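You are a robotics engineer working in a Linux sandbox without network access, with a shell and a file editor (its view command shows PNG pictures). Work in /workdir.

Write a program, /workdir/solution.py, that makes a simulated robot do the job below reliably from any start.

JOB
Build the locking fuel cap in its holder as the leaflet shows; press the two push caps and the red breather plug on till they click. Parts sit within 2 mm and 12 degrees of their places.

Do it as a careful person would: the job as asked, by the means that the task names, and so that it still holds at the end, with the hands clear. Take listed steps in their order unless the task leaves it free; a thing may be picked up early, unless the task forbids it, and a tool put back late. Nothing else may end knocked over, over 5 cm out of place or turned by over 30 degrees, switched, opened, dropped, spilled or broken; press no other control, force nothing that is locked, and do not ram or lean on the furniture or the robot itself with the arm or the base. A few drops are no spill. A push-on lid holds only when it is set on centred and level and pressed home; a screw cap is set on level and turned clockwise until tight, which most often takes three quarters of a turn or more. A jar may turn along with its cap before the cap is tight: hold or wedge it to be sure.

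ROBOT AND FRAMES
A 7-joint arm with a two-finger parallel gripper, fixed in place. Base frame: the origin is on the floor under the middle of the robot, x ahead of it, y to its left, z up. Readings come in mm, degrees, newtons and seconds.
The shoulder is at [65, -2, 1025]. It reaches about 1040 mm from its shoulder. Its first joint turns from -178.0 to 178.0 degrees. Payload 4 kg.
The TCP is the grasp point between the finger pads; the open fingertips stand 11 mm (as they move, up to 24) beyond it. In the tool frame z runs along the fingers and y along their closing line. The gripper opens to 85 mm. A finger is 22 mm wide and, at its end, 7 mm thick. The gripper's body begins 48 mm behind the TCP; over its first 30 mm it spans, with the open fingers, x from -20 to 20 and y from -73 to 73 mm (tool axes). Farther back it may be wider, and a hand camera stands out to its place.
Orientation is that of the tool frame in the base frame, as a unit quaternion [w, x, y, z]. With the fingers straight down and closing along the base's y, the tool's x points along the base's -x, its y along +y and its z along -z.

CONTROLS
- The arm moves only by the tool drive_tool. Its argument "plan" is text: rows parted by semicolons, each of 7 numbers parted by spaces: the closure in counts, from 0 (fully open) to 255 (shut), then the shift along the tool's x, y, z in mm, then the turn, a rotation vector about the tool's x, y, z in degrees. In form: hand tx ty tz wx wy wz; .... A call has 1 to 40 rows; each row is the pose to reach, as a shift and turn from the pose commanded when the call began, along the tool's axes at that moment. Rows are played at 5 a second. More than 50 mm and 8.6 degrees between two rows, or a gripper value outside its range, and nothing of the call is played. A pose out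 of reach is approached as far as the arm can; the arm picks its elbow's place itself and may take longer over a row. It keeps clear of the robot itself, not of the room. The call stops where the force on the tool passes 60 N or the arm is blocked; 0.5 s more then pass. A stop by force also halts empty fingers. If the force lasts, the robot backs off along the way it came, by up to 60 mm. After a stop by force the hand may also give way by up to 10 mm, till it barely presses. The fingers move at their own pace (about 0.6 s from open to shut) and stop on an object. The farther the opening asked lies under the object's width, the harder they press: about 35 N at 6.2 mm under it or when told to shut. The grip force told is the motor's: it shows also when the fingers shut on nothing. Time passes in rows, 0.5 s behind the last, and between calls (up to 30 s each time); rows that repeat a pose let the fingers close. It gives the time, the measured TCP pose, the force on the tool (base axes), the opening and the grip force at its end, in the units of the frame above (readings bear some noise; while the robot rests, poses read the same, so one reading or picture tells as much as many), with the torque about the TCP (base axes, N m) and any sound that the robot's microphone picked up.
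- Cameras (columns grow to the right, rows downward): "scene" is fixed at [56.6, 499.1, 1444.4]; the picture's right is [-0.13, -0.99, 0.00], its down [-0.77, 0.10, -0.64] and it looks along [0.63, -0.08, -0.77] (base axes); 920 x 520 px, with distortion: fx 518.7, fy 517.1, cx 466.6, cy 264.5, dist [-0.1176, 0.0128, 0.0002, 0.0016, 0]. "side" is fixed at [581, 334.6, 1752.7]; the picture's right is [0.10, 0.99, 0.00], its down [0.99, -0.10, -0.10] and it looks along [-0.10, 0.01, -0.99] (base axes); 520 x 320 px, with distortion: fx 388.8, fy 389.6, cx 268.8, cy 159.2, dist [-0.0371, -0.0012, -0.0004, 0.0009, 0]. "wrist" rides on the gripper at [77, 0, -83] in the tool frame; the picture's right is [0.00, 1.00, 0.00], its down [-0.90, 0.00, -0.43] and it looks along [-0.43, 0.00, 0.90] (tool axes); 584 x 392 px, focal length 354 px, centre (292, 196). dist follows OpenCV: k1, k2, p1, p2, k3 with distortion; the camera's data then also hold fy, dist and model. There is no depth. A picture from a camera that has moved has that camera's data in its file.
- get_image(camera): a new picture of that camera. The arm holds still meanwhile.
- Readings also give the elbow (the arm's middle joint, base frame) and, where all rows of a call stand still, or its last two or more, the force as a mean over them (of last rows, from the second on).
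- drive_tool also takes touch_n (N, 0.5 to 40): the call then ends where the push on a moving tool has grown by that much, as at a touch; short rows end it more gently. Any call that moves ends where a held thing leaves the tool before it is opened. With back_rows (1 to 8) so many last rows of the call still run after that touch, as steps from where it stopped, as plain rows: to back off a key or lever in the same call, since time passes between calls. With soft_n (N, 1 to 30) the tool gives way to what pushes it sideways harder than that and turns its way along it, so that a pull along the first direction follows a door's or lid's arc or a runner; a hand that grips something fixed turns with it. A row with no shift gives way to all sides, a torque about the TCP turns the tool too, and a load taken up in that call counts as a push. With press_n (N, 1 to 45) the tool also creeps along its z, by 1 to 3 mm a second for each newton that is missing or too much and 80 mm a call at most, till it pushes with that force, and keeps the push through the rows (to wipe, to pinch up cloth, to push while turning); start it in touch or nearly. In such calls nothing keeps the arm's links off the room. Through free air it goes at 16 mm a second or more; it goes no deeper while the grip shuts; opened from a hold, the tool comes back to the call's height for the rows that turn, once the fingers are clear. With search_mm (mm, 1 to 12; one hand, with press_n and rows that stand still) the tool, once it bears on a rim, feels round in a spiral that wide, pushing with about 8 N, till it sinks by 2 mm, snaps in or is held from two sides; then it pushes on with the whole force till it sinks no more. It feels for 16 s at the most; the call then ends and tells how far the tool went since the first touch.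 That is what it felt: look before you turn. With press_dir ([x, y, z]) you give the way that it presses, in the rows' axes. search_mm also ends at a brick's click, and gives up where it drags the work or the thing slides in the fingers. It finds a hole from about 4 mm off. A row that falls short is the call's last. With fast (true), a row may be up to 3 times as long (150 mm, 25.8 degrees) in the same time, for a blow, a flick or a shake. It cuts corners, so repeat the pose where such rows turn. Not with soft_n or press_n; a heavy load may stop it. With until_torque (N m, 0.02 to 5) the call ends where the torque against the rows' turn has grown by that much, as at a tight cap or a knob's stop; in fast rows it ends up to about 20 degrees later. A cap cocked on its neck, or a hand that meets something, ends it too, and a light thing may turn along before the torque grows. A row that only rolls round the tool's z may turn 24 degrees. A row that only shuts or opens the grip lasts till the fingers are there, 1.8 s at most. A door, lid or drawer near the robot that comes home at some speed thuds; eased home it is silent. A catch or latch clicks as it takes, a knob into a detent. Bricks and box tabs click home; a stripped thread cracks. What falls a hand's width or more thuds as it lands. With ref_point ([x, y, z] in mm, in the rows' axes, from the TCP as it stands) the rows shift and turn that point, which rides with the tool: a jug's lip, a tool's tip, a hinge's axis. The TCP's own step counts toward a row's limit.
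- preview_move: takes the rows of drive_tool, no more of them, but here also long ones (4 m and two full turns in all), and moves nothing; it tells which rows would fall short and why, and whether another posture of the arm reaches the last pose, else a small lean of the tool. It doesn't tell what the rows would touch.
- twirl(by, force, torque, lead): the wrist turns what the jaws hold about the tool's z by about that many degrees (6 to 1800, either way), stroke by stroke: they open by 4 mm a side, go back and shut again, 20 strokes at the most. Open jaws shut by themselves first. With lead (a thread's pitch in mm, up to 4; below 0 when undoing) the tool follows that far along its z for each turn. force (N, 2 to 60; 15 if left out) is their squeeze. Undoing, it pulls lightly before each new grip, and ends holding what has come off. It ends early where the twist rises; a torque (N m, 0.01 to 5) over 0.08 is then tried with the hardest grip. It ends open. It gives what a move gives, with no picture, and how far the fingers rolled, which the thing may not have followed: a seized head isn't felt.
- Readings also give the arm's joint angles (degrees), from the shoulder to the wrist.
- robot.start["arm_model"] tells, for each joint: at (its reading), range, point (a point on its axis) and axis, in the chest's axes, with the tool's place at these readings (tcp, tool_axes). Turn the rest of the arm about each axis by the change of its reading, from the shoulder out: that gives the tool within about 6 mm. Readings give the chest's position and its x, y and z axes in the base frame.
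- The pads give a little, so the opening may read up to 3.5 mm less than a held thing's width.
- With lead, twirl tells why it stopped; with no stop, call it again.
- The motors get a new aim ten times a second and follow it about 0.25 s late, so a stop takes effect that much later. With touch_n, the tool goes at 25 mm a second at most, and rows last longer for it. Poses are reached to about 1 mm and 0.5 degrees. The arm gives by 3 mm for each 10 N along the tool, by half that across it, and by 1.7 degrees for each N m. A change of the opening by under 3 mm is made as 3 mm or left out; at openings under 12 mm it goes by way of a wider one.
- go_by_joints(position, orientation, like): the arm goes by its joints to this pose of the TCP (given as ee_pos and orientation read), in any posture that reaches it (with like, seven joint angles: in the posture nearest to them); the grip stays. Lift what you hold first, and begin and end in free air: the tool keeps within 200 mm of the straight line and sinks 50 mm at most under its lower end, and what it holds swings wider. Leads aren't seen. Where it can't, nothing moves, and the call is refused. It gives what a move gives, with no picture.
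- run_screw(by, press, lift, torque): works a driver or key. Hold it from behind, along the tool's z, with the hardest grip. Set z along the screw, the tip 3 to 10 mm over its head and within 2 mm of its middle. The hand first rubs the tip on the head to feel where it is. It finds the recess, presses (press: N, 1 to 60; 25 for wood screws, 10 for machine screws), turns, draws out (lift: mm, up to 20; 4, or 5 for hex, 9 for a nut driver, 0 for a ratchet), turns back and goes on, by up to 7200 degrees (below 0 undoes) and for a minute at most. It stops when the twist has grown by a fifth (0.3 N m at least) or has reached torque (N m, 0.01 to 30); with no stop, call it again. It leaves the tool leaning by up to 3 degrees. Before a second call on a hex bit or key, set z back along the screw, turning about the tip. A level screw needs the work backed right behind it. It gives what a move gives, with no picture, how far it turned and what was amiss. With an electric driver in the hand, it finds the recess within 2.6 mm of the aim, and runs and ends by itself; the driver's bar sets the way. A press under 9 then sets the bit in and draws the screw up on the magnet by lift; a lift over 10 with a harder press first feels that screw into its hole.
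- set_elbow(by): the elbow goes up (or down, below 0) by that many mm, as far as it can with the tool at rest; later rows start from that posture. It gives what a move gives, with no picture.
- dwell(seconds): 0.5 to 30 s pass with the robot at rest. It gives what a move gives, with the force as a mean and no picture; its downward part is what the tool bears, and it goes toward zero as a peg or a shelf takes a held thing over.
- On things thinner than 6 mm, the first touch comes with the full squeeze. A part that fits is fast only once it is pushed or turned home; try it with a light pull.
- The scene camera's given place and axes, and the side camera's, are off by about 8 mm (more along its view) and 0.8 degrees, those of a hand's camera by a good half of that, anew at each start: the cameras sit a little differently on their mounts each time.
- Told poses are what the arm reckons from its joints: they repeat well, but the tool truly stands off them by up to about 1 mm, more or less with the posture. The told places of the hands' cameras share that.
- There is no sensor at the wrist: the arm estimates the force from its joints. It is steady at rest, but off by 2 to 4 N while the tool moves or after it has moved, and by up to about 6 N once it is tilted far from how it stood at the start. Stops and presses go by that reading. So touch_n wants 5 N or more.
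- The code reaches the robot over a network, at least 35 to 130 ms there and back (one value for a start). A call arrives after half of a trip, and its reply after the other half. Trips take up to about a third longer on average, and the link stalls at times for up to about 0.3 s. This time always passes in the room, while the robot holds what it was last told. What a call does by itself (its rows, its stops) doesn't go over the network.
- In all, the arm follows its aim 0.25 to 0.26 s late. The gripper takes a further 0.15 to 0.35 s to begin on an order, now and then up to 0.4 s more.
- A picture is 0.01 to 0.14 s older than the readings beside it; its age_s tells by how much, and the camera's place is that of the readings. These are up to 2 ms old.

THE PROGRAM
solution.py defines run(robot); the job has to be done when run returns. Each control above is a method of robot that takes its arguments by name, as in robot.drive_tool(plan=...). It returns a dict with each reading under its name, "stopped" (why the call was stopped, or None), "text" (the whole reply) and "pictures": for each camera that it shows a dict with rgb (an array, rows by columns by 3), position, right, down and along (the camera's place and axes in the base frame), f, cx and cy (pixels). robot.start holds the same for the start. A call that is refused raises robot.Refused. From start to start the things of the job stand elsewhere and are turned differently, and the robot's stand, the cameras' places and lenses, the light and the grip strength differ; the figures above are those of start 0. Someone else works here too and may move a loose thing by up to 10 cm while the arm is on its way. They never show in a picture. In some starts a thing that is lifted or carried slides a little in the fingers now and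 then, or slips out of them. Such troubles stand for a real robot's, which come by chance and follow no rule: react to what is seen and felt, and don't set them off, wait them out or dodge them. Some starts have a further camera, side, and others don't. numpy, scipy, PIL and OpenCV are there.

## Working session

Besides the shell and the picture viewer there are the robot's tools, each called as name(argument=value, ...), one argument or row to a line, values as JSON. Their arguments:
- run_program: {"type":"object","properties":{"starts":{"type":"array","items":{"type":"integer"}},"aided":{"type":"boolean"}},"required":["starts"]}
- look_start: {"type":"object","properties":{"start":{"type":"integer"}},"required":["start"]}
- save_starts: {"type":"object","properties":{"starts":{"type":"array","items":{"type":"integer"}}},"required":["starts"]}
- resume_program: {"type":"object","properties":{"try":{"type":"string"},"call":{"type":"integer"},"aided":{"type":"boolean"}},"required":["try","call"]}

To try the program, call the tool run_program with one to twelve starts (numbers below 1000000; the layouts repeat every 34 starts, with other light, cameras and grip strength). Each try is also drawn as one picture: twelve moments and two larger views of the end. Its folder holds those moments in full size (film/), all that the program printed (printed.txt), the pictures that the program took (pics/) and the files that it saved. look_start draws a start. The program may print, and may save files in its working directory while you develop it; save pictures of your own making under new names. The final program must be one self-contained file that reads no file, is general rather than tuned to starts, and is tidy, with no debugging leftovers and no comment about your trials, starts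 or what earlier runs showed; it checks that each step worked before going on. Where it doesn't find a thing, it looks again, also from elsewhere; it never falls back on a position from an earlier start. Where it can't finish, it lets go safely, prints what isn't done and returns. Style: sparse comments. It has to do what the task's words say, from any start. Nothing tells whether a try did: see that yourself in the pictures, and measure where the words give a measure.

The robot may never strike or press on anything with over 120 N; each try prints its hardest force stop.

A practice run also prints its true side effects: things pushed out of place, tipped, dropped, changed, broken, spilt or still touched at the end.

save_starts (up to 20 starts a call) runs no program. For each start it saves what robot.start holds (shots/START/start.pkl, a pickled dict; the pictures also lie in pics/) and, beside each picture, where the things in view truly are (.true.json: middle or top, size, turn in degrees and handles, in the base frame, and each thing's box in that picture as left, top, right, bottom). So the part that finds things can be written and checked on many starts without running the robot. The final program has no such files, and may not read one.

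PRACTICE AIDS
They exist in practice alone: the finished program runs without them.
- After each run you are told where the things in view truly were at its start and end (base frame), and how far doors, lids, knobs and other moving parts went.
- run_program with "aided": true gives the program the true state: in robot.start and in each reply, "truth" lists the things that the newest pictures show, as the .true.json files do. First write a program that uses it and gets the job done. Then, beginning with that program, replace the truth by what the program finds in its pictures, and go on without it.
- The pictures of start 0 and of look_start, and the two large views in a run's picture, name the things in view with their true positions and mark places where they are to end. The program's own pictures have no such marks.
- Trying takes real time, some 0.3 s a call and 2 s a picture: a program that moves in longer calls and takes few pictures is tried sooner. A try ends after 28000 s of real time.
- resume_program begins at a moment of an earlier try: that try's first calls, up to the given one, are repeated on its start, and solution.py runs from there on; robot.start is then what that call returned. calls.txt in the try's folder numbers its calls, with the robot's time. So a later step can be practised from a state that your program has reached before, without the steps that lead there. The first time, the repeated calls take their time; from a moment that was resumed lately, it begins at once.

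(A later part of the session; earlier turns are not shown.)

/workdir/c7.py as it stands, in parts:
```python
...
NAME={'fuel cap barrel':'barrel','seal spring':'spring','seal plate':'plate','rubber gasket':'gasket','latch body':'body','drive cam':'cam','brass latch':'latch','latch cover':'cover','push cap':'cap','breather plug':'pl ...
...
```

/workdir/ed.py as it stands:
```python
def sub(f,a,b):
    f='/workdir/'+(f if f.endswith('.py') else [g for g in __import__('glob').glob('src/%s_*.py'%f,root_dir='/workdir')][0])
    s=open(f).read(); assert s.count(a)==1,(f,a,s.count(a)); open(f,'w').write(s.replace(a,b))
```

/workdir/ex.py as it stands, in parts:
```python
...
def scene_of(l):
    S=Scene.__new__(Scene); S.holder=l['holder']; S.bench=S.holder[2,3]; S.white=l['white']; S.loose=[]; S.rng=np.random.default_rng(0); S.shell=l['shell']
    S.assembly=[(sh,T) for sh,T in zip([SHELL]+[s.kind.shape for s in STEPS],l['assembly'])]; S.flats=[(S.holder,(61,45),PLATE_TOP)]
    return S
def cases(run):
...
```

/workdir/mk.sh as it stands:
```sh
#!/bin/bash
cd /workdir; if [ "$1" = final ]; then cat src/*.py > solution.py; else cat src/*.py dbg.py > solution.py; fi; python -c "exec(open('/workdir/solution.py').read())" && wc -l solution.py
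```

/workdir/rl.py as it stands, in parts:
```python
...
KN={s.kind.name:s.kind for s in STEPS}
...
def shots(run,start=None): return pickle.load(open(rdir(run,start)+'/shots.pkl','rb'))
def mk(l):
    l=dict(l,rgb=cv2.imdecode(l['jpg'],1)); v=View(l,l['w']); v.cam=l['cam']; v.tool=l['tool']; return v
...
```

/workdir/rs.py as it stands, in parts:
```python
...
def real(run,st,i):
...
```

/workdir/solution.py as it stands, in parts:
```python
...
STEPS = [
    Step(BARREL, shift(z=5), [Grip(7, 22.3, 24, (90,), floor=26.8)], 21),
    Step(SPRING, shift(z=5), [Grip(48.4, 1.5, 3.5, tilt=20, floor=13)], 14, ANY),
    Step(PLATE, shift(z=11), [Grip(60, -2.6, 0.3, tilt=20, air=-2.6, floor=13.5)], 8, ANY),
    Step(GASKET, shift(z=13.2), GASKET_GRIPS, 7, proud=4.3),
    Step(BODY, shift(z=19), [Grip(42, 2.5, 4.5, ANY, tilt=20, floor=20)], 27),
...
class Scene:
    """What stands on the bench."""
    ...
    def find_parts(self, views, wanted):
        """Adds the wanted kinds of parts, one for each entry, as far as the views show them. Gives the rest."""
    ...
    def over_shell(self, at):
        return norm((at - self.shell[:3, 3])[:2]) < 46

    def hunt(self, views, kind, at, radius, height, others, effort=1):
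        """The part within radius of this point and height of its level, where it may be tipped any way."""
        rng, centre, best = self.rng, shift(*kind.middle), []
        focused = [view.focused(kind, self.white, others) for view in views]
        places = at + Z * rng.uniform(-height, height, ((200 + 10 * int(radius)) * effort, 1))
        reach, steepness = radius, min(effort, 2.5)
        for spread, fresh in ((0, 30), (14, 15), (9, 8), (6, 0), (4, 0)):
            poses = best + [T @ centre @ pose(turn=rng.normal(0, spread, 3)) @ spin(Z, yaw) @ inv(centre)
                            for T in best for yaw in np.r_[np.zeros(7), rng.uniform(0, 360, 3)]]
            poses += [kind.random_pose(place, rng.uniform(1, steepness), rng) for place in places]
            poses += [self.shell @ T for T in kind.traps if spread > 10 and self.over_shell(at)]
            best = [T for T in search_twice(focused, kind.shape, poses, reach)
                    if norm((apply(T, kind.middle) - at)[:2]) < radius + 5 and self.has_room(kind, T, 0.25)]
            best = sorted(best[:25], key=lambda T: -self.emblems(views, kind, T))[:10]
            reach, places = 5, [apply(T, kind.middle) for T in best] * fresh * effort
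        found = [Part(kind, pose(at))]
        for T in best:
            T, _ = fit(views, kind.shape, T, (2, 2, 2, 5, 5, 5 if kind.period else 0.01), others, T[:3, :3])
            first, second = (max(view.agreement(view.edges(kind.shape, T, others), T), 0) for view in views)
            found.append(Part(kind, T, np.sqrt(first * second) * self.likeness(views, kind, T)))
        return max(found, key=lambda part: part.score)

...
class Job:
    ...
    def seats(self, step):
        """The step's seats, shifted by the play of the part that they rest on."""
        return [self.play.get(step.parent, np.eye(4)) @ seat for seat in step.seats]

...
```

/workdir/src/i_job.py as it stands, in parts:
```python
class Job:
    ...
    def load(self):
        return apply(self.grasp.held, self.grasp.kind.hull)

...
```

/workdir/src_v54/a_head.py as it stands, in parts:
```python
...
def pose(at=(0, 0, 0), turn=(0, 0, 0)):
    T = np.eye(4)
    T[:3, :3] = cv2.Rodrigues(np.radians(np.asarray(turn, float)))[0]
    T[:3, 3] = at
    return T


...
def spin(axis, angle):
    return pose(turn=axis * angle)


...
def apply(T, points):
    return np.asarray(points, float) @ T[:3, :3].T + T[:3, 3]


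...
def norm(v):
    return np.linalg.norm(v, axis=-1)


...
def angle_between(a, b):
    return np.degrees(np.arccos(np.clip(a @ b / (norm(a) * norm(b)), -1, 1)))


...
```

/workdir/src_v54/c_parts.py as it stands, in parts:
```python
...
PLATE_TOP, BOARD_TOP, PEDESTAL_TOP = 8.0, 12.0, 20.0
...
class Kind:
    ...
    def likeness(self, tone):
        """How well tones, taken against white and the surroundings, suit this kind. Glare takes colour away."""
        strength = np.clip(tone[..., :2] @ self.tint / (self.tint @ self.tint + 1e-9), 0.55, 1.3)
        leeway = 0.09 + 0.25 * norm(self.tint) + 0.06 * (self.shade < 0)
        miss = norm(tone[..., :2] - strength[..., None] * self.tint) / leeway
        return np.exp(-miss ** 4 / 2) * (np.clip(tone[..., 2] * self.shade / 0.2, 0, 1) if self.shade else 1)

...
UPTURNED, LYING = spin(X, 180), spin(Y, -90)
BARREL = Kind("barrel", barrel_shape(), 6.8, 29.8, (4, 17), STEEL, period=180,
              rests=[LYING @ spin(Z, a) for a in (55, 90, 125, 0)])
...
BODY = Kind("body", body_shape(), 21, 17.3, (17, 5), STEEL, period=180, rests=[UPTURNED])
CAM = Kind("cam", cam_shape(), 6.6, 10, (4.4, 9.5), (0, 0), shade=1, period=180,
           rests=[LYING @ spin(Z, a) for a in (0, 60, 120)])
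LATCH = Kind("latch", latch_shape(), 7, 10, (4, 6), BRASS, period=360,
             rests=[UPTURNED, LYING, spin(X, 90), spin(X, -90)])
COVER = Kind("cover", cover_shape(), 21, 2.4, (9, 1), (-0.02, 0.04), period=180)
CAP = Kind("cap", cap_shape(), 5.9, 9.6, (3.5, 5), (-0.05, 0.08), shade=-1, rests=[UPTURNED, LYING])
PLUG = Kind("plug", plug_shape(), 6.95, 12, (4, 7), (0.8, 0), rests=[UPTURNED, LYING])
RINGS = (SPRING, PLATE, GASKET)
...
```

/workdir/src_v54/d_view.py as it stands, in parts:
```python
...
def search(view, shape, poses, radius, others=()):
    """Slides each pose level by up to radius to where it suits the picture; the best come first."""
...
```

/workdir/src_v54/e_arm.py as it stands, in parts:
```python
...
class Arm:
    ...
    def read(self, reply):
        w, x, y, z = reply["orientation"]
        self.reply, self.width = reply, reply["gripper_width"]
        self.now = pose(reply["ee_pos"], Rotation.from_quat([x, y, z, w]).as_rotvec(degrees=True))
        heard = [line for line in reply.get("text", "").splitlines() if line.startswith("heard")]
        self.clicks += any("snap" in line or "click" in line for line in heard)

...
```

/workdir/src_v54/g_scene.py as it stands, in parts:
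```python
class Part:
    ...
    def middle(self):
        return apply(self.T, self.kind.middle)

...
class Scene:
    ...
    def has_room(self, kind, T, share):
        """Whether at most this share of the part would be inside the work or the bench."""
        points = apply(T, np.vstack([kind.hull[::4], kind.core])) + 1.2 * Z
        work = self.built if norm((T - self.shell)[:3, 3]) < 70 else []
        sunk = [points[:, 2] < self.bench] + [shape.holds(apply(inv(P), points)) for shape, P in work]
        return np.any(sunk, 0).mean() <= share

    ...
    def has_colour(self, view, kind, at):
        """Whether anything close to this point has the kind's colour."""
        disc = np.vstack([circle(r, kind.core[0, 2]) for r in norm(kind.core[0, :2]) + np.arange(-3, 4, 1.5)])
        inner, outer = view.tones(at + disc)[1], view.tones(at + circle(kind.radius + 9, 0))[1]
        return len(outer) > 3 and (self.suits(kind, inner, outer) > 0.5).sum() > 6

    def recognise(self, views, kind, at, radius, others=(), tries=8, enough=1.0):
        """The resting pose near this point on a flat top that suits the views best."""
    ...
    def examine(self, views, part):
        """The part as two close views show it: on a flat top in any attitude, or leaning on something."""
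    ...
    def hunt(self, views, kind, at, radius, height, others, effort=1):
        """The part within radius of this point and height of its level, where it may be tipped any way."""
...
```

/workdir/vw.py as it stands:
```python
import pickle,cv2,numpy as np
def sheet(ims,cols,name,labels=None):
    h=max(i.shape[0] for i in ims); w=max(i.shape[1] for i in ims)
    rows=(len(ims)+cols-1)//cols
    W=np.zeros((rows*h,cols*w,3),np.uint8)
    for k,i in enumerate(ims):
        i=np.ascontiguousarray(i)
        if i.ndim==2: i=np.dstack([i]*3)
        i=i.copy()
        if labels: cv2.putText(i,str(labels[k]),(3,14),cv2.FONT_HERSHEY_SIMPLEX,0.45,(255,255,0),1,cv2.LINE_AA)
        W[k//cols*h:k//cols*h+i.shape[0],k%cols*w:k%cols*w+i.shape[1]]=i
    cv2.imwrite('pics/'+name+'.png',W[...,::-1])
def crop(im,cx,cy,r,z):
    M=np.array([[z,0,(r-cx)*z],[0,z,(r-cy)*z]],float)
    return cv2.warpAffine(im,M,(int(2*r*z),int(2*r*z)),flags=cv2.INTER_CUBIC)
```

```bash
cd /workdir && cat hb.py; sed -n 1,25p ex.py; cat rs.py | head -12; cat lib.py | head -20
```

```text
# barrel hunts: success rate over seeds
from rs import *
from ex import scene_of
from c7 import NAME
from multiprocessing import Pool
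import os; cv2.setNumThreads(1)
CASES='44:30:18 45:29:23 45:29:36 46:33:21 46:33:34 47:103:23 47:103:34 47:103:75 47:109:23 47:109:36 47:109:81 47:33:30 47:35:24 47:35:37 47:20:19 47:20:48 47:33:48'.split()
def one(c):
    run,st,i=c.split(':')[:3]; i=int(i); L=shots(run,st); ls=L[i-1:i+1]; V=[mk(l) for l in ls]; S=scene_of(ls[0]); k=KN[ls[0]['kind']]
    S.measure_shell(V); part=Part(k,S.shell); out=[]; ok=0
    t=[t for l in ls for t in l['truth'] if NAME.get(t['name'])==k.name][0]
    for seed in range(int(os.environ.get('N',3))):
        S.rng=np.random.default_rng(seed); p=S.hunt(V,k,apply(S.shell,25*Z),48,21,S.screens(part,48),1)
        good=norm(t['centre']-p.middle)<2.5 and abs(p.tilt-t['tilt'])<7; ok+=good and p.score>.5; out.append('%.2f%s'%(p.score,'*' if good else ' '))
    return '%s tilt %d %s'%(c,t['tilt'],' '.join(out)),ok
if __name__=='__main__':
    t0=time.time()
    with Pool(2) as P: R=P.map(one,sys.argv[1:] or CASES,1)
    print('\n'.join(r[0] for r in R)); print(sum(r[1] for r in R),'%.0fs'%(time.time()-t0))
# offline examine test on logged 'locate' pairs: ex.py runs [kinds] [all]
from rl import *
from c7 import NAME
from multiprocessing import Pool
cv2.setNumThreads(1)
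def scene_of(l):
    S=Scene.__new__(Scene); S.holder=l['holder']; S.bench=S.holder[2,3]; S.white=l['white']; S.loose=[]; S.rng=np.random.default_rng(0); S.shell=l['shell']
    S.assembly=[(sh,T) for sh,T in zip([SHELL]+[s.kind.shape for s in STEPS],l['assembly'])]; S.flats=[(S.holder,(61,45),PLATE_TOP)]
    return S
def cases(run):
    for d in sorted(glob.glob('runs/%03d_start*'%run)):
        L=pickle.load(open(d+'/shots.pkl','rb')); B={t['name']:t for l in L for t in l['truth'] or [] if 'board' in t['name']}; i=0; seen=set()
        while i<len(L)-1:
            if L[i]['tag'].endswith('locate') and L[i+1]['tag'].endswith('locate'):
                v=mk(L[i]); w=mk(L[i+1]); A=np.c_[v.cam[:3,2],-w.cam[:3,2]]; at=v.eye+v.cam[:3,2]*np.linalg.lstsq(A,w.eye-v.eye,rcond=None)[0][0]
                key=(L[i]['kind'],tuple(at.round(-1)))
                if key not in seen: seen.add(key); yield d,i,L[i:i+2],B,at
                i+=1
            i+=1
def one(c):
    d,i,ls,B,at=c; V=[mk(l) for l in ls]; S=scene_of(ls[0]); k=KN[ls[0]['kind']]
    for t in B.values(): S.flats.append((pose((*t['centre'][:2],S.bench),Z*t['yaw']),(95,95),BOARD_TOP))
    tr=[t for l in ls for t in l['truth'] if NAME.get(t['name'])==k.name and norm(t['centre']-at)<40]
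    t=min(tr,key=lambda t:norm(t['centre']-at)) if tr else None
    t0=time.time(); p=S.examine(V,Part(k,pose(at-k.middle))); t0=time.time()-t0
# real scene of a logged run at a picture index
from rl import *
class R: pass
def real(run,st,i):
    L=shots(run,st); idx=[k for k,l in enumerate(L) if l['tag']=='set_up']; fin=L[idx[-1]+1]; fault=inv(mk(fin).told)@fin['cam']
    V=[mk(L[k]) for k in idx if abs(L[k]['along'][2])>.995]
    for v in V: v.cam=v.told@fault
    S=Scene(fin['holder'],V[-5:]); S.find_furniture(V[-5:]); l=L[i]; S.shell=l['shell']
    S.assembly=[(sh,T) for sh,T in zip([SHELL]+[s.kind.shape for s in STEPS],l['assembly'])]
    r=R(); f='shots/%s/start.pkl'%st; r.start=pickle.load(open(f if glob.glob(f) else 'shots/0/start.pkl','rb')); a=Arm(r)
    a.aim=a.now=l['tool']; a.reply=dict(a.reply); a.reply['joint angles']=[0]*6+[a.posture(a.aim)[2]]
    return L,S,Hand(a,None,S)
import glob,pickle,time
exec(''.join(open(f).read() for f in sorted(glob.glob('/workdir/src/*.py'))))
from vw import sheet,crop
np.set_printoptions(suppress=True,precision=2,linewidth=220)
def overlay(v,items,r=None,out=400,others=()):
    uv=[v.draw(v.edges(s,T,others),T)[0] for s,T in items]; al=np.vstack(uv)
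    c=(al.min(0)+al.max(0))/2 if len(al) else v.project(items[0][1][:3,3]); r=r or max(np.ptp(al,axis=0).max()/2+10,24); z=out/2/r
    im=crop(np.uint8(np.clip(v.rgb*1.3,0,255)),*c,r,z).copy()
    for k,u in enumerate(uv):
        for p in (u-c+r)*z: cv2.circle(im,(int(p[0]*16),int(p[1]*16)),11,[(255,0,255),(0,255,0),(0,255,255),(255,128,0)][k%4],-1,cv2.LINE_AA,4)
    return im
```

```bash
cd /workdir && cat > lc.py <<'E'
# collect logged look_twice pairs of leaning parts outside the shell -> lean.pkl
from ex import *
out=[]
for run in range(20,60):
    try: cs=list(cases(run))
    except Exception as e: continue
    for d,i,ls,B,at in cs:
        if ls[0].get('white') is None or ls[0]['kind'] not in KN or not ls[0]['truth']: continue
        k=KN[ls[0]['kind']]
        tr=[t for l in ls for t in l['truth'] if NAME.get(t['name'])==k.name and norm((t['centre']-at)[:2])<18]
        if not tr or norm((at-ls[0]['shell'][:3,3])[:2])<46: continue
        t=tr[0]
        if min(abs(t['tilt']-a) for a in ((0,180) if k.large else (0,90,180)))>3 or (k is BODY and t['tilt']>3):
            out.append((d,i,ls,B,at,t))
pickle.dump(out,open('lean.pkl','wb'))
import collections; print(collections.Counter(c[2][0]['kind'] for c in out))
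E
cat > lt.py <<'E'
from ex import *
import os
C=[c for c in pickle.load(open('lean.pkl','rb')) if not sys.argv[1:] or c[2][0]['kind'] in sys.argv[1:]]
def one(c):
    d,i,ls,B,at,t=c; V=[mk(l) for l in ls]; S=scene_of(ls[0]); S.bench_tint=S.white; k=KN[ls[0]['kind']]; out=[]; ok=0; t0=time.time(); N=int(os.environ.get('N',3))
    for b in B.values(): S.flats.append((pose((*b['centre'][:2],S.bench),Z*b['yaw']),(95,95),BOARD_TOP))
    for seed in range(N):
        S.rng=np.random.default_rng(seed); p=S.examine(V,Part(k,pose(at-k.middle))); tt=min(t['tilt'],180-t['tilt']) if k in(CAM,COVER,*RINGS) else t['tilt']; pt=min(p.tilt,180-p.tilt) if k is CAM else p.tilt
        good=norm(t['centre']-p.middle)<2.5 and abs(pt-tt)<7; ok+=good and p.score>.36; out.append('%.2f%s'%(p.score,'*' if good else '(%d)'%p.tilt))
    return '%s:%d %s tilt %d %s'%(d[5:].replace('_start',':'),i,k.name,t['tilt'],' '.join(out)),ok,N,(time.time()-t0)/N
if __name__=='__main__':
    with Pool(2) as P: R=P.map(one,C,1)
    print('\n'.join(r[0] for r in R if r[1]<r[2] or os.environ.get('ALL'))); print(sum(r[1] for r in R),'of',sum(r[2] for r in R),'%.1fs each'%np.mean([r[3] for r in R]))
E
export OMP_NUM_THREADS=1 OPENBLAS_NUM_THREADS=1; timeout 300 python lc.py && timeout 280 python lt.py; python - <<'E'
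import json,glob
for s in range(34):
    T={}
    for f in glob.glob('/workdir/shots/%d/**/*.true.json'%s,recursive=True):
        d=json.load(open(f)); d=d if isinstance(d,list) else d.get('things',d)
        for t in d: T[(t['name'],tuple(t['centre']))]=t
    o=[(t['name'],t['tilt']) for t in T.values() if t.get('tilt',0)>2 and t['name']!='leaflet']
    if o: print(s,o,end='; ')
E
```

```text
Counter({'gasket': 15, 'cover': 10, 'body': 8, 'plate': 4, 'spring': 3, 'latch': 2, 'plug': 1, 'barrel': 1})
6 [('fuel cap barrel', 90)]; 7 [('breather plug', 90)]; 8 [('breather plug', 180)]; 13 [('breather plug', 180)]; 17 [('push cap', 180)]; 22 [('fuel cap barrel', 90), ('latch body', 13), ('breather plug', 180)]; 
```

```bash
cd /workdir && export OMP_NUM_THREADS=1 OPENBLAS_NUM_THREADS=1; time ALL=1 N=6 timeout 560 python lt.py body
```

```text
030:22:109 body tilt 13 0.70* 0.71* 0.71* 0.70* 0.71* 0.71*
040:13:66 body tilt 180 0.84* 0.84* 0.84* 0.84* 0.84* 0.84*
040:13:82 body tilt 180 0.85* 0.85* 0.85* 0.85* 0.85* 0.85*
045:30:78 body tilt 172 0.82* 0.82* 0.82* 0.70* 0.75* 0.82*
047:20:150 body tilt 90 0.08(179) 0.08(179) 0.08(179) 0.08(179) 0.08(179) 0.08(179)
050:124:101 body tilt 13 0.70* 0.70* 0.70* 0.70* 0.70* 0.70*
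055:1008:58 body tilt 13 0.53(167) 0.79* 0.79* 0.79* 0.79* 0.79*
055:1008:62 body tilt 90 0.13(0) 0.13(0) 0.13(0) 0.13(0) 0.13(0) 0.13(0)
35 of 48 8.0s each
real	3m43.291s
user	6m23.176s
sys	0m0.352s
```

```bash
cd /workdir && export OMP_NUM_THREADS=1 OPENBLAS_NUM_THREADS=1; time N=2 timeout 570 python lt.py gasket cover plate spring latch plug barrel
```

```text
72 of 72 7.4s each
real	4m35.269s
user	8m52.032s
sys	0m0.565s
```

```bash
cd /workdir && python - <<'E'
from ed import sub
sub('c','''        rest, tip = self.rests[rng.integers(len(self.rests))], rng.normal(0, 18 if self.large else 28, 2) * steepness
''','''        odds = np.array([0.15 if self.large and abs(T[2, 2]) < 0.5 else 1 for T in self.rests])
        rest, tip = rng.choice(self.rests, p=odds / odds.sum()), rng.normal(0, 18 if self.large else 28, 2) * steepness
''')
sub('c','''            period = 360 if abs(rest[2, 2]) < 0.5 else self.period
            step = 3 if self.large else 8 if self.height > 20 else 15
            yield [pose(at, Z * yaw) @ rest for yaw in range(0, period or 1, step)]
''','''            lying = abs(rest[2, 2]) < 0.5
            step = (6 if lying else 3) if self.large else 8 if self.height > 20 else 15
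            yield [pose(at, Z * yaw) @ rest for yaw in range(0, 360 if lying else self.period or 1, step)]
''')
sub('c','''STEEL, period=180, rests=[UPTURNED])''','''STEEL, period=180,
            rests=[UPTURNED] + [LYING @ spin(Z, a) for a in (0, 45, 90, 135)])''')
sub('g','''        if best.score > 0.8 or best.score < 0.1:
            return best
        leaning = self.hunt(views, kind, best.middle, 12, 10, others)
        turned = angle_between(leaning.T[:3, 2], best.T[:3, 2])
        apart = turned > 4 or abs(leaning.middle[2] - best.middle[2]) > 1.5
        return leaning if apart and leaning.score > best.score + 0.07 else best
''','''        if best.score > 0.8 or best.score < 0.1:
            return best
        leaning = self.hunt(views, kind, best.middle, 12, 10, others)
        if max(best.score, leaning.score) < 0.62:
            leaning = max(leaning, self.hunt(views, kind, best.middle, 12, 10, others, 2), key=lambda found: found.score)
        turned = angle_between(leaning.T[:3, 2], best.T[:3, 2])
        apart = turned > 4 or abs(leaning.middle[2] - best.middle[2]) > 1.5 or kind.large and 45 < best.tilt < 135
        return leaning if apart and leaning.score > best.score + 0.07 else best
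''')
sub('g','''np.r_[part.middle[:2], z], 18, others) for z in levels),''','''np.r_[part.middle[:2], z], 18, others) for z in levels),''')
sub('g','''others=(), tries=8, enough=1.0):''','''others=(), tries=8, enough=1.0):''')
sub('g','''(PLUG, LATCH, CAM, CAP), (BARREL,)):''','''(PLUG, LATCH, CAM, CAP), (BARREL, BODY)):''')
sub('g','''                    found += [self.recognise(near, kind, place, 8, tries=2, enough=0.55) for kind in kinds
                              if kind in wanted and self.has_colour(near[0], kind, place)]
''','''                    for kind in kinds:
                        if kind in wanted and self.has_colour(near[0], kind, place):
                            radius = 8 if kind.large == kinds[0].large else kind.radius
                            found.append(self.recognise(near, kind, place, radius, tries=2, enough=0.55))
''')
E
export OMP_NUM_THREADS=1 OPENBLAS_NUM_THREADS=1; time ALL=1 N=4 timeout 570 python lt.py body
```

```text
030:22:109 body tilt 13 0.71* 0.71* 0.71* 0.70*
040:13:66 body tilt 180 0.84* 0.84* 0.84* 0.84*
040:13:82 body tilt 180 0.85* 0.85* 0.85* 0.85*
045:30:78 body tilt 172 0.82* 0.82* 0.82* 0.82*
047:20:150 body tilt 90 0.41* 0.52* 0.52* 0.52*
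050:124:101 body tilt 13 0.70* 0.70* 0.70* 0.70*
055:1008:58 body tilt 13 0.79* 0.79* 0.79* 0.79*
055:1008:62 body tilt 90 0.39* 0.64* 0.53* 0.39*
32 of 32 17.7s each
real	5m14.019s
user	9m23.329s
sys	0m0.326s
```

```bash
cd /workdir && python - <<'E'
from ed import sub
sub('g','''        leaning = self.hunt(views, kind, best.middle, 12, 10, others)
        if max(best.score, leaning.score) < 0.62:
            leaning = max(leaning, self.hunt(views, kind, best.middle, 12, 10, others, 2), key=lambda found: found.score)
''','''        leaning = self.hunt(views, kind, best.middle, 12, 10, others)
        if max(best.score, leaning.score) < 0.62:
            rolled = [best.T @ spin(Z, turn) for turn in range(0, kind.period, 8)]
            again = self.hunt(views, kind, best.middle, 12, 10, others, 2, rolled)
            leaning = max(leaning, again, key=lambda found: found.score)
''')
sub('g','''radius, height, others, effort=1):''','''radius, height, others, effort=1, guesses=()):''')
sub('g','''        reach, steepness = radius, min(effort, 2.5)
''','''        reach, steepness = radius, min(effort, 2.5)
        guesses = [*guesses, *(self.shell @ T for T in kind.traps if self.over_shell(at))]
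''')
sub('g','''            poses += [self.shell @ T for T in kind.traps if spread > 10 and self.over_shell(at)]
''','''            poses += guesses if spread > 10 else []
''')
E
cat > fo.py <<'E'
from rs import *
L,S,H=real(55,1008,64)
for a,b in ((64,66),(66,71)):
    S.loose=[]; t0=time.time(); S.find_parts([mk(l) for l in L[a:b]],[s.kind for s in STEPS[4:]])
    print([l['tag'] for l in L[a:b]][0],[(p.kind.name,round(p.score,2),p.middle.round().tolist(),round(p.tilt)) for p in S.loose],'%.0fs'%(time.time()-t0))
E
sed -i 's/^C=\[c for c in \(.*\)\]$/C=[c for c in \1]; C=[c for c in C if not os.environ.get("EDGE") or c[5]["tilt"]==90]/' lt.py
export OMP_NUM_THREADS=1 OPENBLAS_NUM_THREADS=1; timeout 200 python fo.py; EDGE=1 ALL=1 N=4 timeout 350 python lt.py body
cat > x13.py <<'E'

_su = Job.set_up
def _su2(j):
    fp = Scene.find_parts; j.todo = list(STEPS[4:])
    Scene.find_parts = lambda s, v, w: fp(s, v, [x.kind for x in j.todo])
    _su(j); Scene.find_parts = fp
    j.scene.assembly += [(s.kind.shape, s.seats[0]) for s in STEPS[:4]]
Job.set_up = _su2
E
cat src/*.py dbg.py x13.py > solution.py; awk 'length>120 {print FILENAME":"FNR": "length}' src/*.py
```

```text
advance/locate/search_for [('cap', np.float64(0.97), [555.0, 428.0, 745.0], 0), ('cap', np.float64(0.41), [200.0, 613.0, 758.0], 90), ('latch', np.float64(0.33), [325.0, 507.0, 759.0], 90), ('plug', np.float64(0.32), [216.0, 419.0, 758.0], 0), ('latch', np.float64(0.26), [597.0, 327.0, 745.0], 180), ('body', np.float64(0.32), [391.0, 525.0, 761.0], 90)] 12s
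advance/locate/search_for [('cover', np.float64(0.96), [587.0, 283.0, 761.0], 0), ('cap', np.float64(0.97), [688.0, 319.0, 745.0], 0), ('cap', np.float64(0.96), [555.0, 429.0, 745.0], 0), ('plug', np.float64(0.85), [582.0, 61.0, 746.0], 0), ('cam', np.float64(0.8), [590.0, 130.0, 757.0], 0), ('latch', np.float64(0.6), [586.0, 182.0, 757.0], 0), ('latch', np.float64(0.57), [556.0, 231.0, 757.0], 0), ('body', np.float64(0.52), [623.0, 322.0, 761.0], 90)] 40s
047:20:150 body tilt 90 0.52* 0.52* 0.52* 0.52*
055:1008:62 body tilt 90 0.64* 0.64* 0.64* 0.64*
8 of 8 29.9s each
```

resume_program(
  try="055_start1008",
  call=210,
  aided=true,
)

```text
start 1008: the program ran to its end; ended at 996 s after 369 calls; force stops 0; side effects: none; picture: runs/056_start1008/film.png
truly, at the start (base frame, mm): fuel cap barrel middle [678.0, 251.0, 747.0], turned 128.0 degrees; seal spring middle [196.0, 552.0, 763.0], turned -37.0 degrees; seal plate middle [273.0, 495.0, 761.0], turned -37.0 degrees; rubber gasket middle [139.0, 475.0, 762.0], turned -37.0 degrees; latch body middle [389.0, 444.0, 753.0], turned 151.0 degrees; drive cam middle [590.0, 129.0, 757.0], turned -36.0 degrees; brass latch middle [556.0, 231.0, 757.0], turned -50.0 degrees; brass latch middle [587.0, 181.0, 757.0], turned -64.0 degrees; latch cover middle [587.0, 282.0, 761.0], turned -48.0 degrees; push cap middle [556.0, 428.0, 745.0], turned -87.0 degrees; push cap middle [688.0, 318.0, 745.0], turned 118.0 degrees; breather plug middle [582.0, 60.0, 746.0], turned 59.0 degrees; fuel cap shell middle [451.0, 395.0, 771.0], turned -45.0 degrees; ring board middle [206.0, 485.0, 751.0], turned -37.0 degrees; latch board middle [573.0, 208.0, 751.0], turned -58.0 degrees
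truly, at the end (base frame, mm): fuel cap barrel middle [452.0, 395.0, 768.0], turned -45.0 degrees; seal spring middle [451.0, 395.0, 756.0], turned -67.0 degrees; seal plate middle [452.0, 395.0, 760.0], turned -67.0 degrees; rubber gasket middle [452.0, 395.0, 764.0], turned -96.0 degrees; latch body middle [452.0, 395.0, 776.0], turned 135.0 degrees; drive cam middle [452.0, 395.0, 779.0], turned -45.0 degrees; brass latch middle [440.0, 407.0, 779.0], turned 135.0 degrees; brass latch middle [464.0, 383.0, 779.0], turned -45.0 degrees; latch cover middle [452.0, 395.0, 786.0], turned -45.0 degrees; push cap middle [462.0, 405.0, 792.0], turned -148.0 degrees; push cap middle [441.0, 385.0, 792.0], turned 154.0 degrees; breather plug middle [452.0, 395.0, 790.0], turned -134.0 degrees; fuel cap shell middle [451.0, 395.0, 771.0], turned -45.0 degrees; leaflet middle [620.0, 582.0, 873.0], turned -43.0 degrees; latch board middle [573.0, 208.0, 751.0], turned -58.0 degrees; ring board middle [206.0, 485.0, 751.0], turned -37.0 degrees
The fuel cap is built.
```

```bash
cd /workdir && awk '/======== 5/{exit} 1' runs/056_start1008/log.txt | grep -v " fit pic\| lag \| \. {" | head -40 | cut -c1-260
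```

```text
  26   392  set_up -> holder [450.95 394.82 740.01] yaw -44.9 fault [ 0.37  0.1  -3.05] [-0.2  -0.22 -0.27] flats 3 leaflet True loose [('cover', np.float64(0.96)), ('cap', np.float64(0.98)), ('cap', np.float64(0.96)), ('plug', np.float64(0.84)), ('cam', np.fl
  26   392  advance ======== 4 body
  31   430    examine -> body 0.10 at [206.94 607.74 761.01] yaw 93 tilt 90 TRUE d[189.8 -76.3  -0. ] yaw 61.0 tilt 90 foot 732.0 pic 13
  31   430    search_for ('body', 0)
  36   444    search_for -> ['body 0.35 at [390.18 530.67 757.31] yaw -90 tilt 180 TRUE d[ 0.8 -5.7 12.3] yaw 61.0 tilt 90 foot 732.0']
  41   462     hunt -> body 0.00 at [391.44 524.61 761.  ] yaw 0 tilt 0 TRUE d[-0.4  0.4 -8.7] yaw 61.0 tilt 90 foot 732.0 pic 17
  41   462     hunt -> body 0.70 at [398.88 520.58 760.72] yaw -177 tilt 90 TRUE d[-0.3  0.3  0.3] yaw 61.0 tilt 90 foot 732.0 pic 17
  41   462    examine -> body 0.70 at [398.88 520.58 760.72] yaw -177 tilt 90 TRUE d[-0.3  0.3  0.3] yaw 61.0 tilt 90 foot 732.0 pic 17
  41   462   relocate 
  41   462    take tilt 15 yaw -29 open 56 give 2.5 cost 11 swing 85 posture [111.93  59.26  76.04]
  48   503      grip 33.0 -> w 41.6 f 24.8 z 774.4
  49   504    take -> w 41.6 f 24.5
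  49   504    put_down 
  55   518    put_down -> body 0.00 at [391.13 523.89 761.35] yaw 34 tilt 5 TRUE d[-0.9  1.1 -9. ] yaw 61.0 tilt 90 foot 732.0
  55   518  advance ======== 4 body
  60   528     hunt -> body 0.00 at [391.3  522.86 748.65] yaw 0 tilt 0 TRUE d[ 0.7  0.1 -8.3] yaw -147.0 tilt 0 foot 740.0 pic 21
  60   528    examine -> body 0.75 at [391.3  522.86 740.  ] yaw 33 tilt 0 TRUE d[0.7 0.1 0.3] yaw -147.0 tilt 0 foot 740.0 pic 21
  60   528   take tilt 0 yaw -147 open 56 give 2.0 cost 3 swing 0 posture [114.17  56.48 -24.63]
  67   548     grip 33.0 -> w 42.0 f 25.6 z 764.9
  68   549   take -> w 42.0 f 25.4
  74   554    align -> goal z 792.2 now-goal [0.17 0.33]
  79   565  advance ======== 4 body
  84   573    examine_seat -> 0.72 d [-0.12  0.01  0.27] tilt 0 pic 28 TRUE d[0.6 0.  0.3] yaw 135.0 tilt 0 foot 767.0
```

```bash
cd /workdir && cat > hz.py <<'E'
from ex import *
import lib
L=shots(56,1008)
for i,at in ((21,(391.3,522.86,748.65)),(17,(391.44,524.61,761))):
    ls=L[i-1:i+1]; V=[mk(l) for l in ls]; S=scene_of(ls[0]); S.bench_tint=S.white; at=np.array(at)
    st=lib.search_twice
    def s2(*a):
        r=st(*a); print(len(a[2]),len(r),'near',sum(norm((apply(T,BODY.middle)-at)[:2])<17 for T in r),'room',sum(S.has_room(BODY,T,.25) for T in r),[((apply(T,BODY.middle)-at).round().tolist(),round(Part(BODY,T).tilt)) for T in r[:4]]); return r
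    lib.search_twice=s2
    for seed in range(2):
        S.rng=np.random.default_rng(seed); p=S.hunt(V,BODY,at,12,10,[]); print(p.score,p.tilt,S.likeness(V,BODY,p.T))
    lib.search_twice=st
    print(len(S.flats), [(t['name'],t['centre']) for t in ls[0]['truth']])
E
export OMP_NUM_THREADS=1; timeout 200 python hz.py; grep "set_up ->" runs/056_start1008/log.txt | sed 's/np.float64//g' | cut -c100-
```

```text
320 72 near 72 room 34 [([-0.0, 0.0, -7.0], 174), ([-2.0, 0.0, -7.0], 165), ([-0.0, 1.0, -8.0], 174), ([-1.0, 0.0, -6.0], 173)]
410 81 near 81 room 27 [([-0.0, 0.0, -7.0], 177), ([-1.0, -0.0, -7.0], 173), ([-1.0, -0.0, -7.0], 173), ([0.0, 0.0, -7.0], 178)]
260 66 near 66 room 39 [([0.0, -0.0, -7.0], 177), ([-0.0, 0.0, -7.0], 177), ([-0.0, 0.0, -7.0], 175), ([-1.0, -0.0, -7.0], 170)]
190 59 near 59 room 43 [([-1.0, -0.0, -7.0], 176), ([-1.0, -0.0, -7.0], 175), ([0.0, -0.0, -7.0], 177), ([-1.0, -0.0, -7.0], 173)]
110 51 near 51 room 44 [([-0.0, -0.0, -6.0], 176), ([-1.0, -0.0, -7.0], 175), ([-0.0, -0.0, -6.0], 179), ([-1.0, -0.0, -7.0], 175)]
0.0 0.0 0.9999999659144806
320 72 near 72 room 27 [([-2.0, 0.0, -7.0], 166), ([-0.0, -1.0, -7.0], 175), ([-1.0, 0.0, -6.0], 167), ([-1.0, 1.0, -9.0], 168)]
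410 81 near 81 room 31 [([-0.0, -0.0, -7.0], 177), ([0.0, -0.0, -7.0], 179), ([-1.0, -0.0, -7.0], 170), ([-1.0, -0.0, -7.0], 169)]
260 66 near 66 room 34 [([-0.0, 0.0, -7.0], 177), ([-1.0, 0.0, -7.0], 172), ([-1.0, -0.0, -7.0], 170), ([-1.0, -0.0, -7.0], 170)]
190 59 near 59 room 37 [([-1.0, -0.0, -7.0], 176), ([-0.0, 0.0, -7.0], 176), ([-0.0, 0.0, -7.0], 177), ([-0.0, -0.0, -7.0], 177)]
110 51 near 51 room 39 [([-1.0, -0.0, -7.0], 175), ([-0.0, -0.0, -7.0], 178), ([0.0, -0.0, -7.0], 177), ([0.0, -0.0, -7.0], 178)]
0.0 0.0 0.9999999659144806
1 [('fuel cap barrel', [451.0, 395.0, 768.0]), ('seal spring', [451.0, 395.0, 756.0]), ('seal plate', [452.0, 394.0, 760.0]), ('rubber gasket', [452.0, 395.0, 764.0]), ('latch body', [392.0, 523.0, 749.0]), ('drive cam', [590.0, 129.0, 757.0]), ('brass latch', [556.0, 231.0, 757.0]), ('brass latch', [587.0, 181.0, 757.0]), ('latch cover', [587.0, 282.0, 761.0]), ('push cap', [556.0, 428.0, 745.0]), ('push cap', [688.0, 318.0, 745.0]), ('breather plug', [582.0, 60.0, 746.0]), ('fuel cap shell', [452.0, 395.0, 771.0]), ('ring board', [206.0, 485.0, 751.0]), ('leaflet', [620.0, 582.0, 873.0]), ('latch board', [573.0, 208.0, 751.0])]
320 72 near 67 room 69 [([0.0, -1.0, -4.0], 155), ([-1.0, -1.0, -5.0], 106), ([3.0, 2.0, -14.0], 139), ([3.0, 4.0, -13.0], 174)]
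410 81 near 80 room 61 [([1.0, -0.0, 0.0], 93), ([0.0, -1.0, -4.0], 155), ([0.0, -1.0, -4.0], 150), ([-2.0, -0.0, -3.0], 116)]
260 66 near 66 room 53 [([1.0, -1.0, -1.0], 93), ([1.0, -0.0, 0.0], 94), ([0.0, -1.0, -4.0], 155), ([0.0, -1.0, -4.0], 155)]
190 59 near 59 room 54 [([-0.0, 0.0, 0.0], 90), ([-1.0, 0.0, -1.0], 90), ([1.0, -1.0, -1.0], 93), ([1.0, -0.0, 0.0], 92)]
110 51 near 51 room 51 [([-0.0, 0.0, 0.0], 90), ([-0.0, 0.0, 0.0], 90), ([-0.0, 0.0, 0.0], 90), ([0.0, 0.0, 0.0], 91)]
0.6799234308787679 90.06149785437141 0.9726674098481878
320 72 near 70 room 69 [([6.0, 8.0, -6.0], 164), ([-5.0, 6.0, -17.0], 167), ([-1.0, 3.0, -14.0], 106), ([3.0, 10.0, -4.0], 128)]
410 81 near 80 room 70 [([-2.0, 3.0, -16.0], 161), ([-1.0, 4.0, -17.0], 140), ([1.0, 4.0, -14.0], 150), ([-1.0, 3.0, -15.0], 127)]
260 66 near 66 room 52 [([-1.0, 2.0, -15.0], 162), ([2.0, 2.0, -14.0], 145), ([-3.0, 5.0, -18.0], 165), ([-2.0, 5.0, -15.0], 160)]
190 59 near 59 room 49 [([-0.0, 4.0, -16.0], 144), ([2.0, 1.0, -13.0], 136), ([-3.0, 6.0, -18.0], 164), ([-0.0, 4.0, -16.0], 129)]
110 51 near 51 room 39 [([-5.0, 4.0, -19.0], 148), ([3.0, 1.0, -12.0], 137), ([3.0, 2.0, -13.0], 141), ([-2.0, 4.0, -17.0], 128)]
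0.15265192987893036 159.10851212673597 0.9847744064945334
1 [('fuel cap barrel', [451.0, 395.0, 768.0]), ('seal spring', [451.0, 395.0, 756.0]), ('seal plate', [452.0, 394.0, 760.0]), ('rubber gasket', [452.0, 395.0, 764.0]), ('latch body', [391.0, 525.0, 761.0]), ('drive cam', [590.0, 129.0, 757.0]), ('brass latch', [556.0, 231.0, 757.0]), ('brass latch', [587.0, 181.0, 757.0]), ('latch cover', [587.0, 282.0, 761.0]), ('push cap', [556.0, 428.0, 745.0]), ('push cap', [688.0, 318.0, 745.0]), ('breather plug', [582.0, 60.0, 746.0]), ('fuel cap shell', [452.0, 395.0, 771.0]), ('ring board', [206.0, 485.0, 751.0]), ('leaflet', [620.0, 582.0, 873.0]), ('latch board', [573.0, 208.0, 751.0])]
2 -0.27] flats 3 leaflet True loose [('cover', (0.96)), ('cap', (0.98)), ('cap', (0.96)), ('plug', (0.84)), ('cam', (0.75)), ('latch', (0.73)), ('latch', (0.71)), ('body', (0.4))]
```

```bash
cd /workdir && python - <<'E'
from ed import sub
sub('g','''            poses += guesses if spread > 10 else []
''','''            poses += guesses if spread > 10 else []
            if kind is BODY and best:
                # Its plain underside suits some edges of its top at any yaw, so both sides get a turn.
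                poses += [best[0] @ pose(10.9 * Z, 180 * X) @ spin(Z, turn) for turn in range(0, 180, 6)]
''')
E
sed -i 's/r=st(\*a); print(.*); return r/return st(*a)/; /len(S.flats)/d; s/range(2)/range(4)/' hz.py
export OMP_NUM_THREADS=1 OPENBLAS_NUM_THREADS=1; timeout 200 python hz.py
cat > hy.py <<'E'
# hunts on all logged close views of the body outside the shell: is the attitude right?
from ex import *
def one(c):
    d,i,ls,B,at,t=c; V=[mk(l) for l in ls]; S=scene_of(ls[0]); S.bench_tint=S.white; S.bench-=8; k=KN[ls[0]['kind']]; S.rng=np.random.default_rng(i)
    p=S.hunt(V,k,np.array(t['centre'])+(2,-1,0),12,10,[]); pt=min(p.tilt,180-p.tilt) if k is CAM else p.tilt; tt=min(t['tilt'],180-t['tilt']) if k is CAM else t['tilt']
    return '%s:%d %s %.2f %d/%d'%(d[5:],i,k.name,p.score,p.tilt,t['tilt']),norm(t['centre']-p.middle)<2.5 and abs(pt-tt)<7
if __name__=='__main__':
    C=[]
    for run in (30,41,42,43,44,52,55,56):
        for d,i,ls,B,at in cases(run):
            if ls[0]['kind'] not in sys.argv[1:] or norm((at-ls[0]['shell'][:3,3])[:2])<46: continue
            tr=[t for t in ls[0]['truth'] or [] if NAME.get(t['name'])==ls[0]['kind'] and norm((t['centre']-at)[:2])<18]
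            if tr: C.append((d,i,ls,B,at,tr[0]))
    with Pool(2) as P: R=P.map(one,C,1)
    print('\n'.join(r[0] for r in R if not r[1])); print(sum(r[1] for r in R),len(R))
E
timeout 380 python hy.py body
```

```text
0.7543987443508701 0.32128735847962014 0.9999956454954226
0.7543675609359174 0.3023064125383485 0.9999956454954226
0.7544728529084 0.31700242165373316 0.9999956454954226
0.7543896319432483 0.32547722961720776 0.9999956454954226
0.6799234308787679 90.06149785437141 0.9726674098481878
0.15265192987893036 159.10851212673597 0.9847744064945334
0.6827753253307931 90.03940743713635 0.9726674098481878
0.2152283770412619 150.81835764681546 0.9817624427207869
042_start20:52 body 0.65 0/0
055_start1008:62 body 0.20 157/90
37 39
```

```bash
cd /workdir && cat runs/04[1-4]_*/log.txt runs/052_*/log.txt runs/050_*/log.txt | grep " examine ->" | awk '{k=$5; n[k]++; if($6<0.62&&$6>0.36) m[k]++; if($6<=0.36) z[k]++} END{for(k in n) print k,n[k],m[k]+0,z[k]+0}'; export OMP_NUM_THREADS=1 OPENBLAS_NUM_THREADS=1; N=1 timeout 570 python lt.py
```

```text
barrel 58 23 4
cap 122 11 5
latch 84 1 3
body 44 1 2
gasket 40 0 2
plate 49 0 10
spring 43 0 2
plug 46 1 3
cover 35 0 0
cam 51 1 4
045:30:130 latch tilt 133 0.45(179)
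43 of 44 9.2s each
```

```bash
cd /workdir && cat > lc2.py <<'E'
from ex import *
import re
out=[]
for run in (30,41,42,43,44,50,52):
    for d,i,ls,B,at in cases(run):
        m=re.search(r' examine -> (\w+) ([\d.]+) .* pic %d\n'%(i+1),open(d+'/log.txt').read())
        if not m or not .36<float(m.group(2))<.62: continue
        tr=[t for l in ls for t in l['truth'] or [] if NAME.get(t['name'])==m.group(1) and norm((t['centre']-at)[:2])<18]
        if tr and m.group(1)==ls[0]['kind']: out.append((d,i,ls,B,at,tr[0]))
pickle.dump(out,open('low.pkl','wb')); print(len(out))
E
sed -i "s/open('lean.pkl','rb')/open(os.environ.get('SET','lean')+'.pkl','rb')/" lt.py
export OMP_NUM_THREADS=1 OPENBLAS_NUM_THREADS=1; timeout 200 python lc2.py; SET=low N=1 timeout 370 python lt.py
```

```text
30
042:25:67 cam tilt 58 0.00(0)
29 of 30 6.6s each
```

```bash
cd /workdir && export OMP_NUM_THREADS=1 OPENBLAS_NUM_THREADS=1; ALL=1 N=8 timeout 400 python lt.py latch
```

```text
045:28:97 latch tilt 29 0.87* 0.87* 0.87* 0.87* 0.65(150) 0.87* 0.87* 0.87*
045:30:130 latch tilt 133 0.45(179) 0.86* 0.86* 0.45(179) 0.86* 0.86* 0.86* 0.86*
13 of 16 8.1s each
```

```bash
cd /workdir && python - <<'E'
from ed import sub
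sub('g','''        leaning = self.hunt(views, kind, best.middle, 12, 10, others)
        if max(best.score, leaning.score) < 0.62:
            rolled = [best.T @ spin(Z, turn) for turn in range(0, kind.period, 8)]
''','''        leaning, on_edge = self.hunt(views, kind, best.middle, 12, 10, others), kind.large and 45 < best.tilt < 135
        if max(best.score, leaning.score) < 0.62:
            rolled = [best.T @ spin(Z, turn) for turn in range(0, 180, 8) if on_edge]
''')
sub('g','''        apart = turned > 4 or abs(leaning.middle[2] - best.middle[2]) > 1.5 or kind.large and 45 < best.tilt < 135
''','''        apart = on_edge or turned > 4 or abs(leaning.middle[2] - best.middle[2]) > 1.5
''')
E
export OMP_NUM_THREADS=1 OPENBLAS_NUM_THREADS=1; ALL=1 N=5 timeout 200 python lt.py latch;  ALL=1 N=2 timeout 350 python lt.py body; ./mk.sh final; cp -r src src_v57; awk 'length>120 {print FILENAME":"FNR": "length}' src/*.py
```

```text
045:28:97 latch tilt 29 0.87* 0.87* 0.87* 0.87* 0.65(150)
045:30:130 latch tilt 133 0.45(179) 0.86* 0.86* 0.45(179) 0.86*
7 of 10 7.3s each
030:22:109 body tilt 13 0.71* 0.71*
040:13:66 body tilt 180 0.84* 0.84*
040:13:82 body tilt 180 0.85* 0.85*
045:30:78 body tilt 172 0.82* 0.82*
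047:20:150 body tilt 90 0.52* 0.52*
050:124:101 body tilt 13 0.70* 0.70*
055:1008:58 body tilt 13 0.79* 0.79*
055:1008:62 body tilt 90 0.64* 0.64*
16 of 16 16.4s each
1846 solution.py
```

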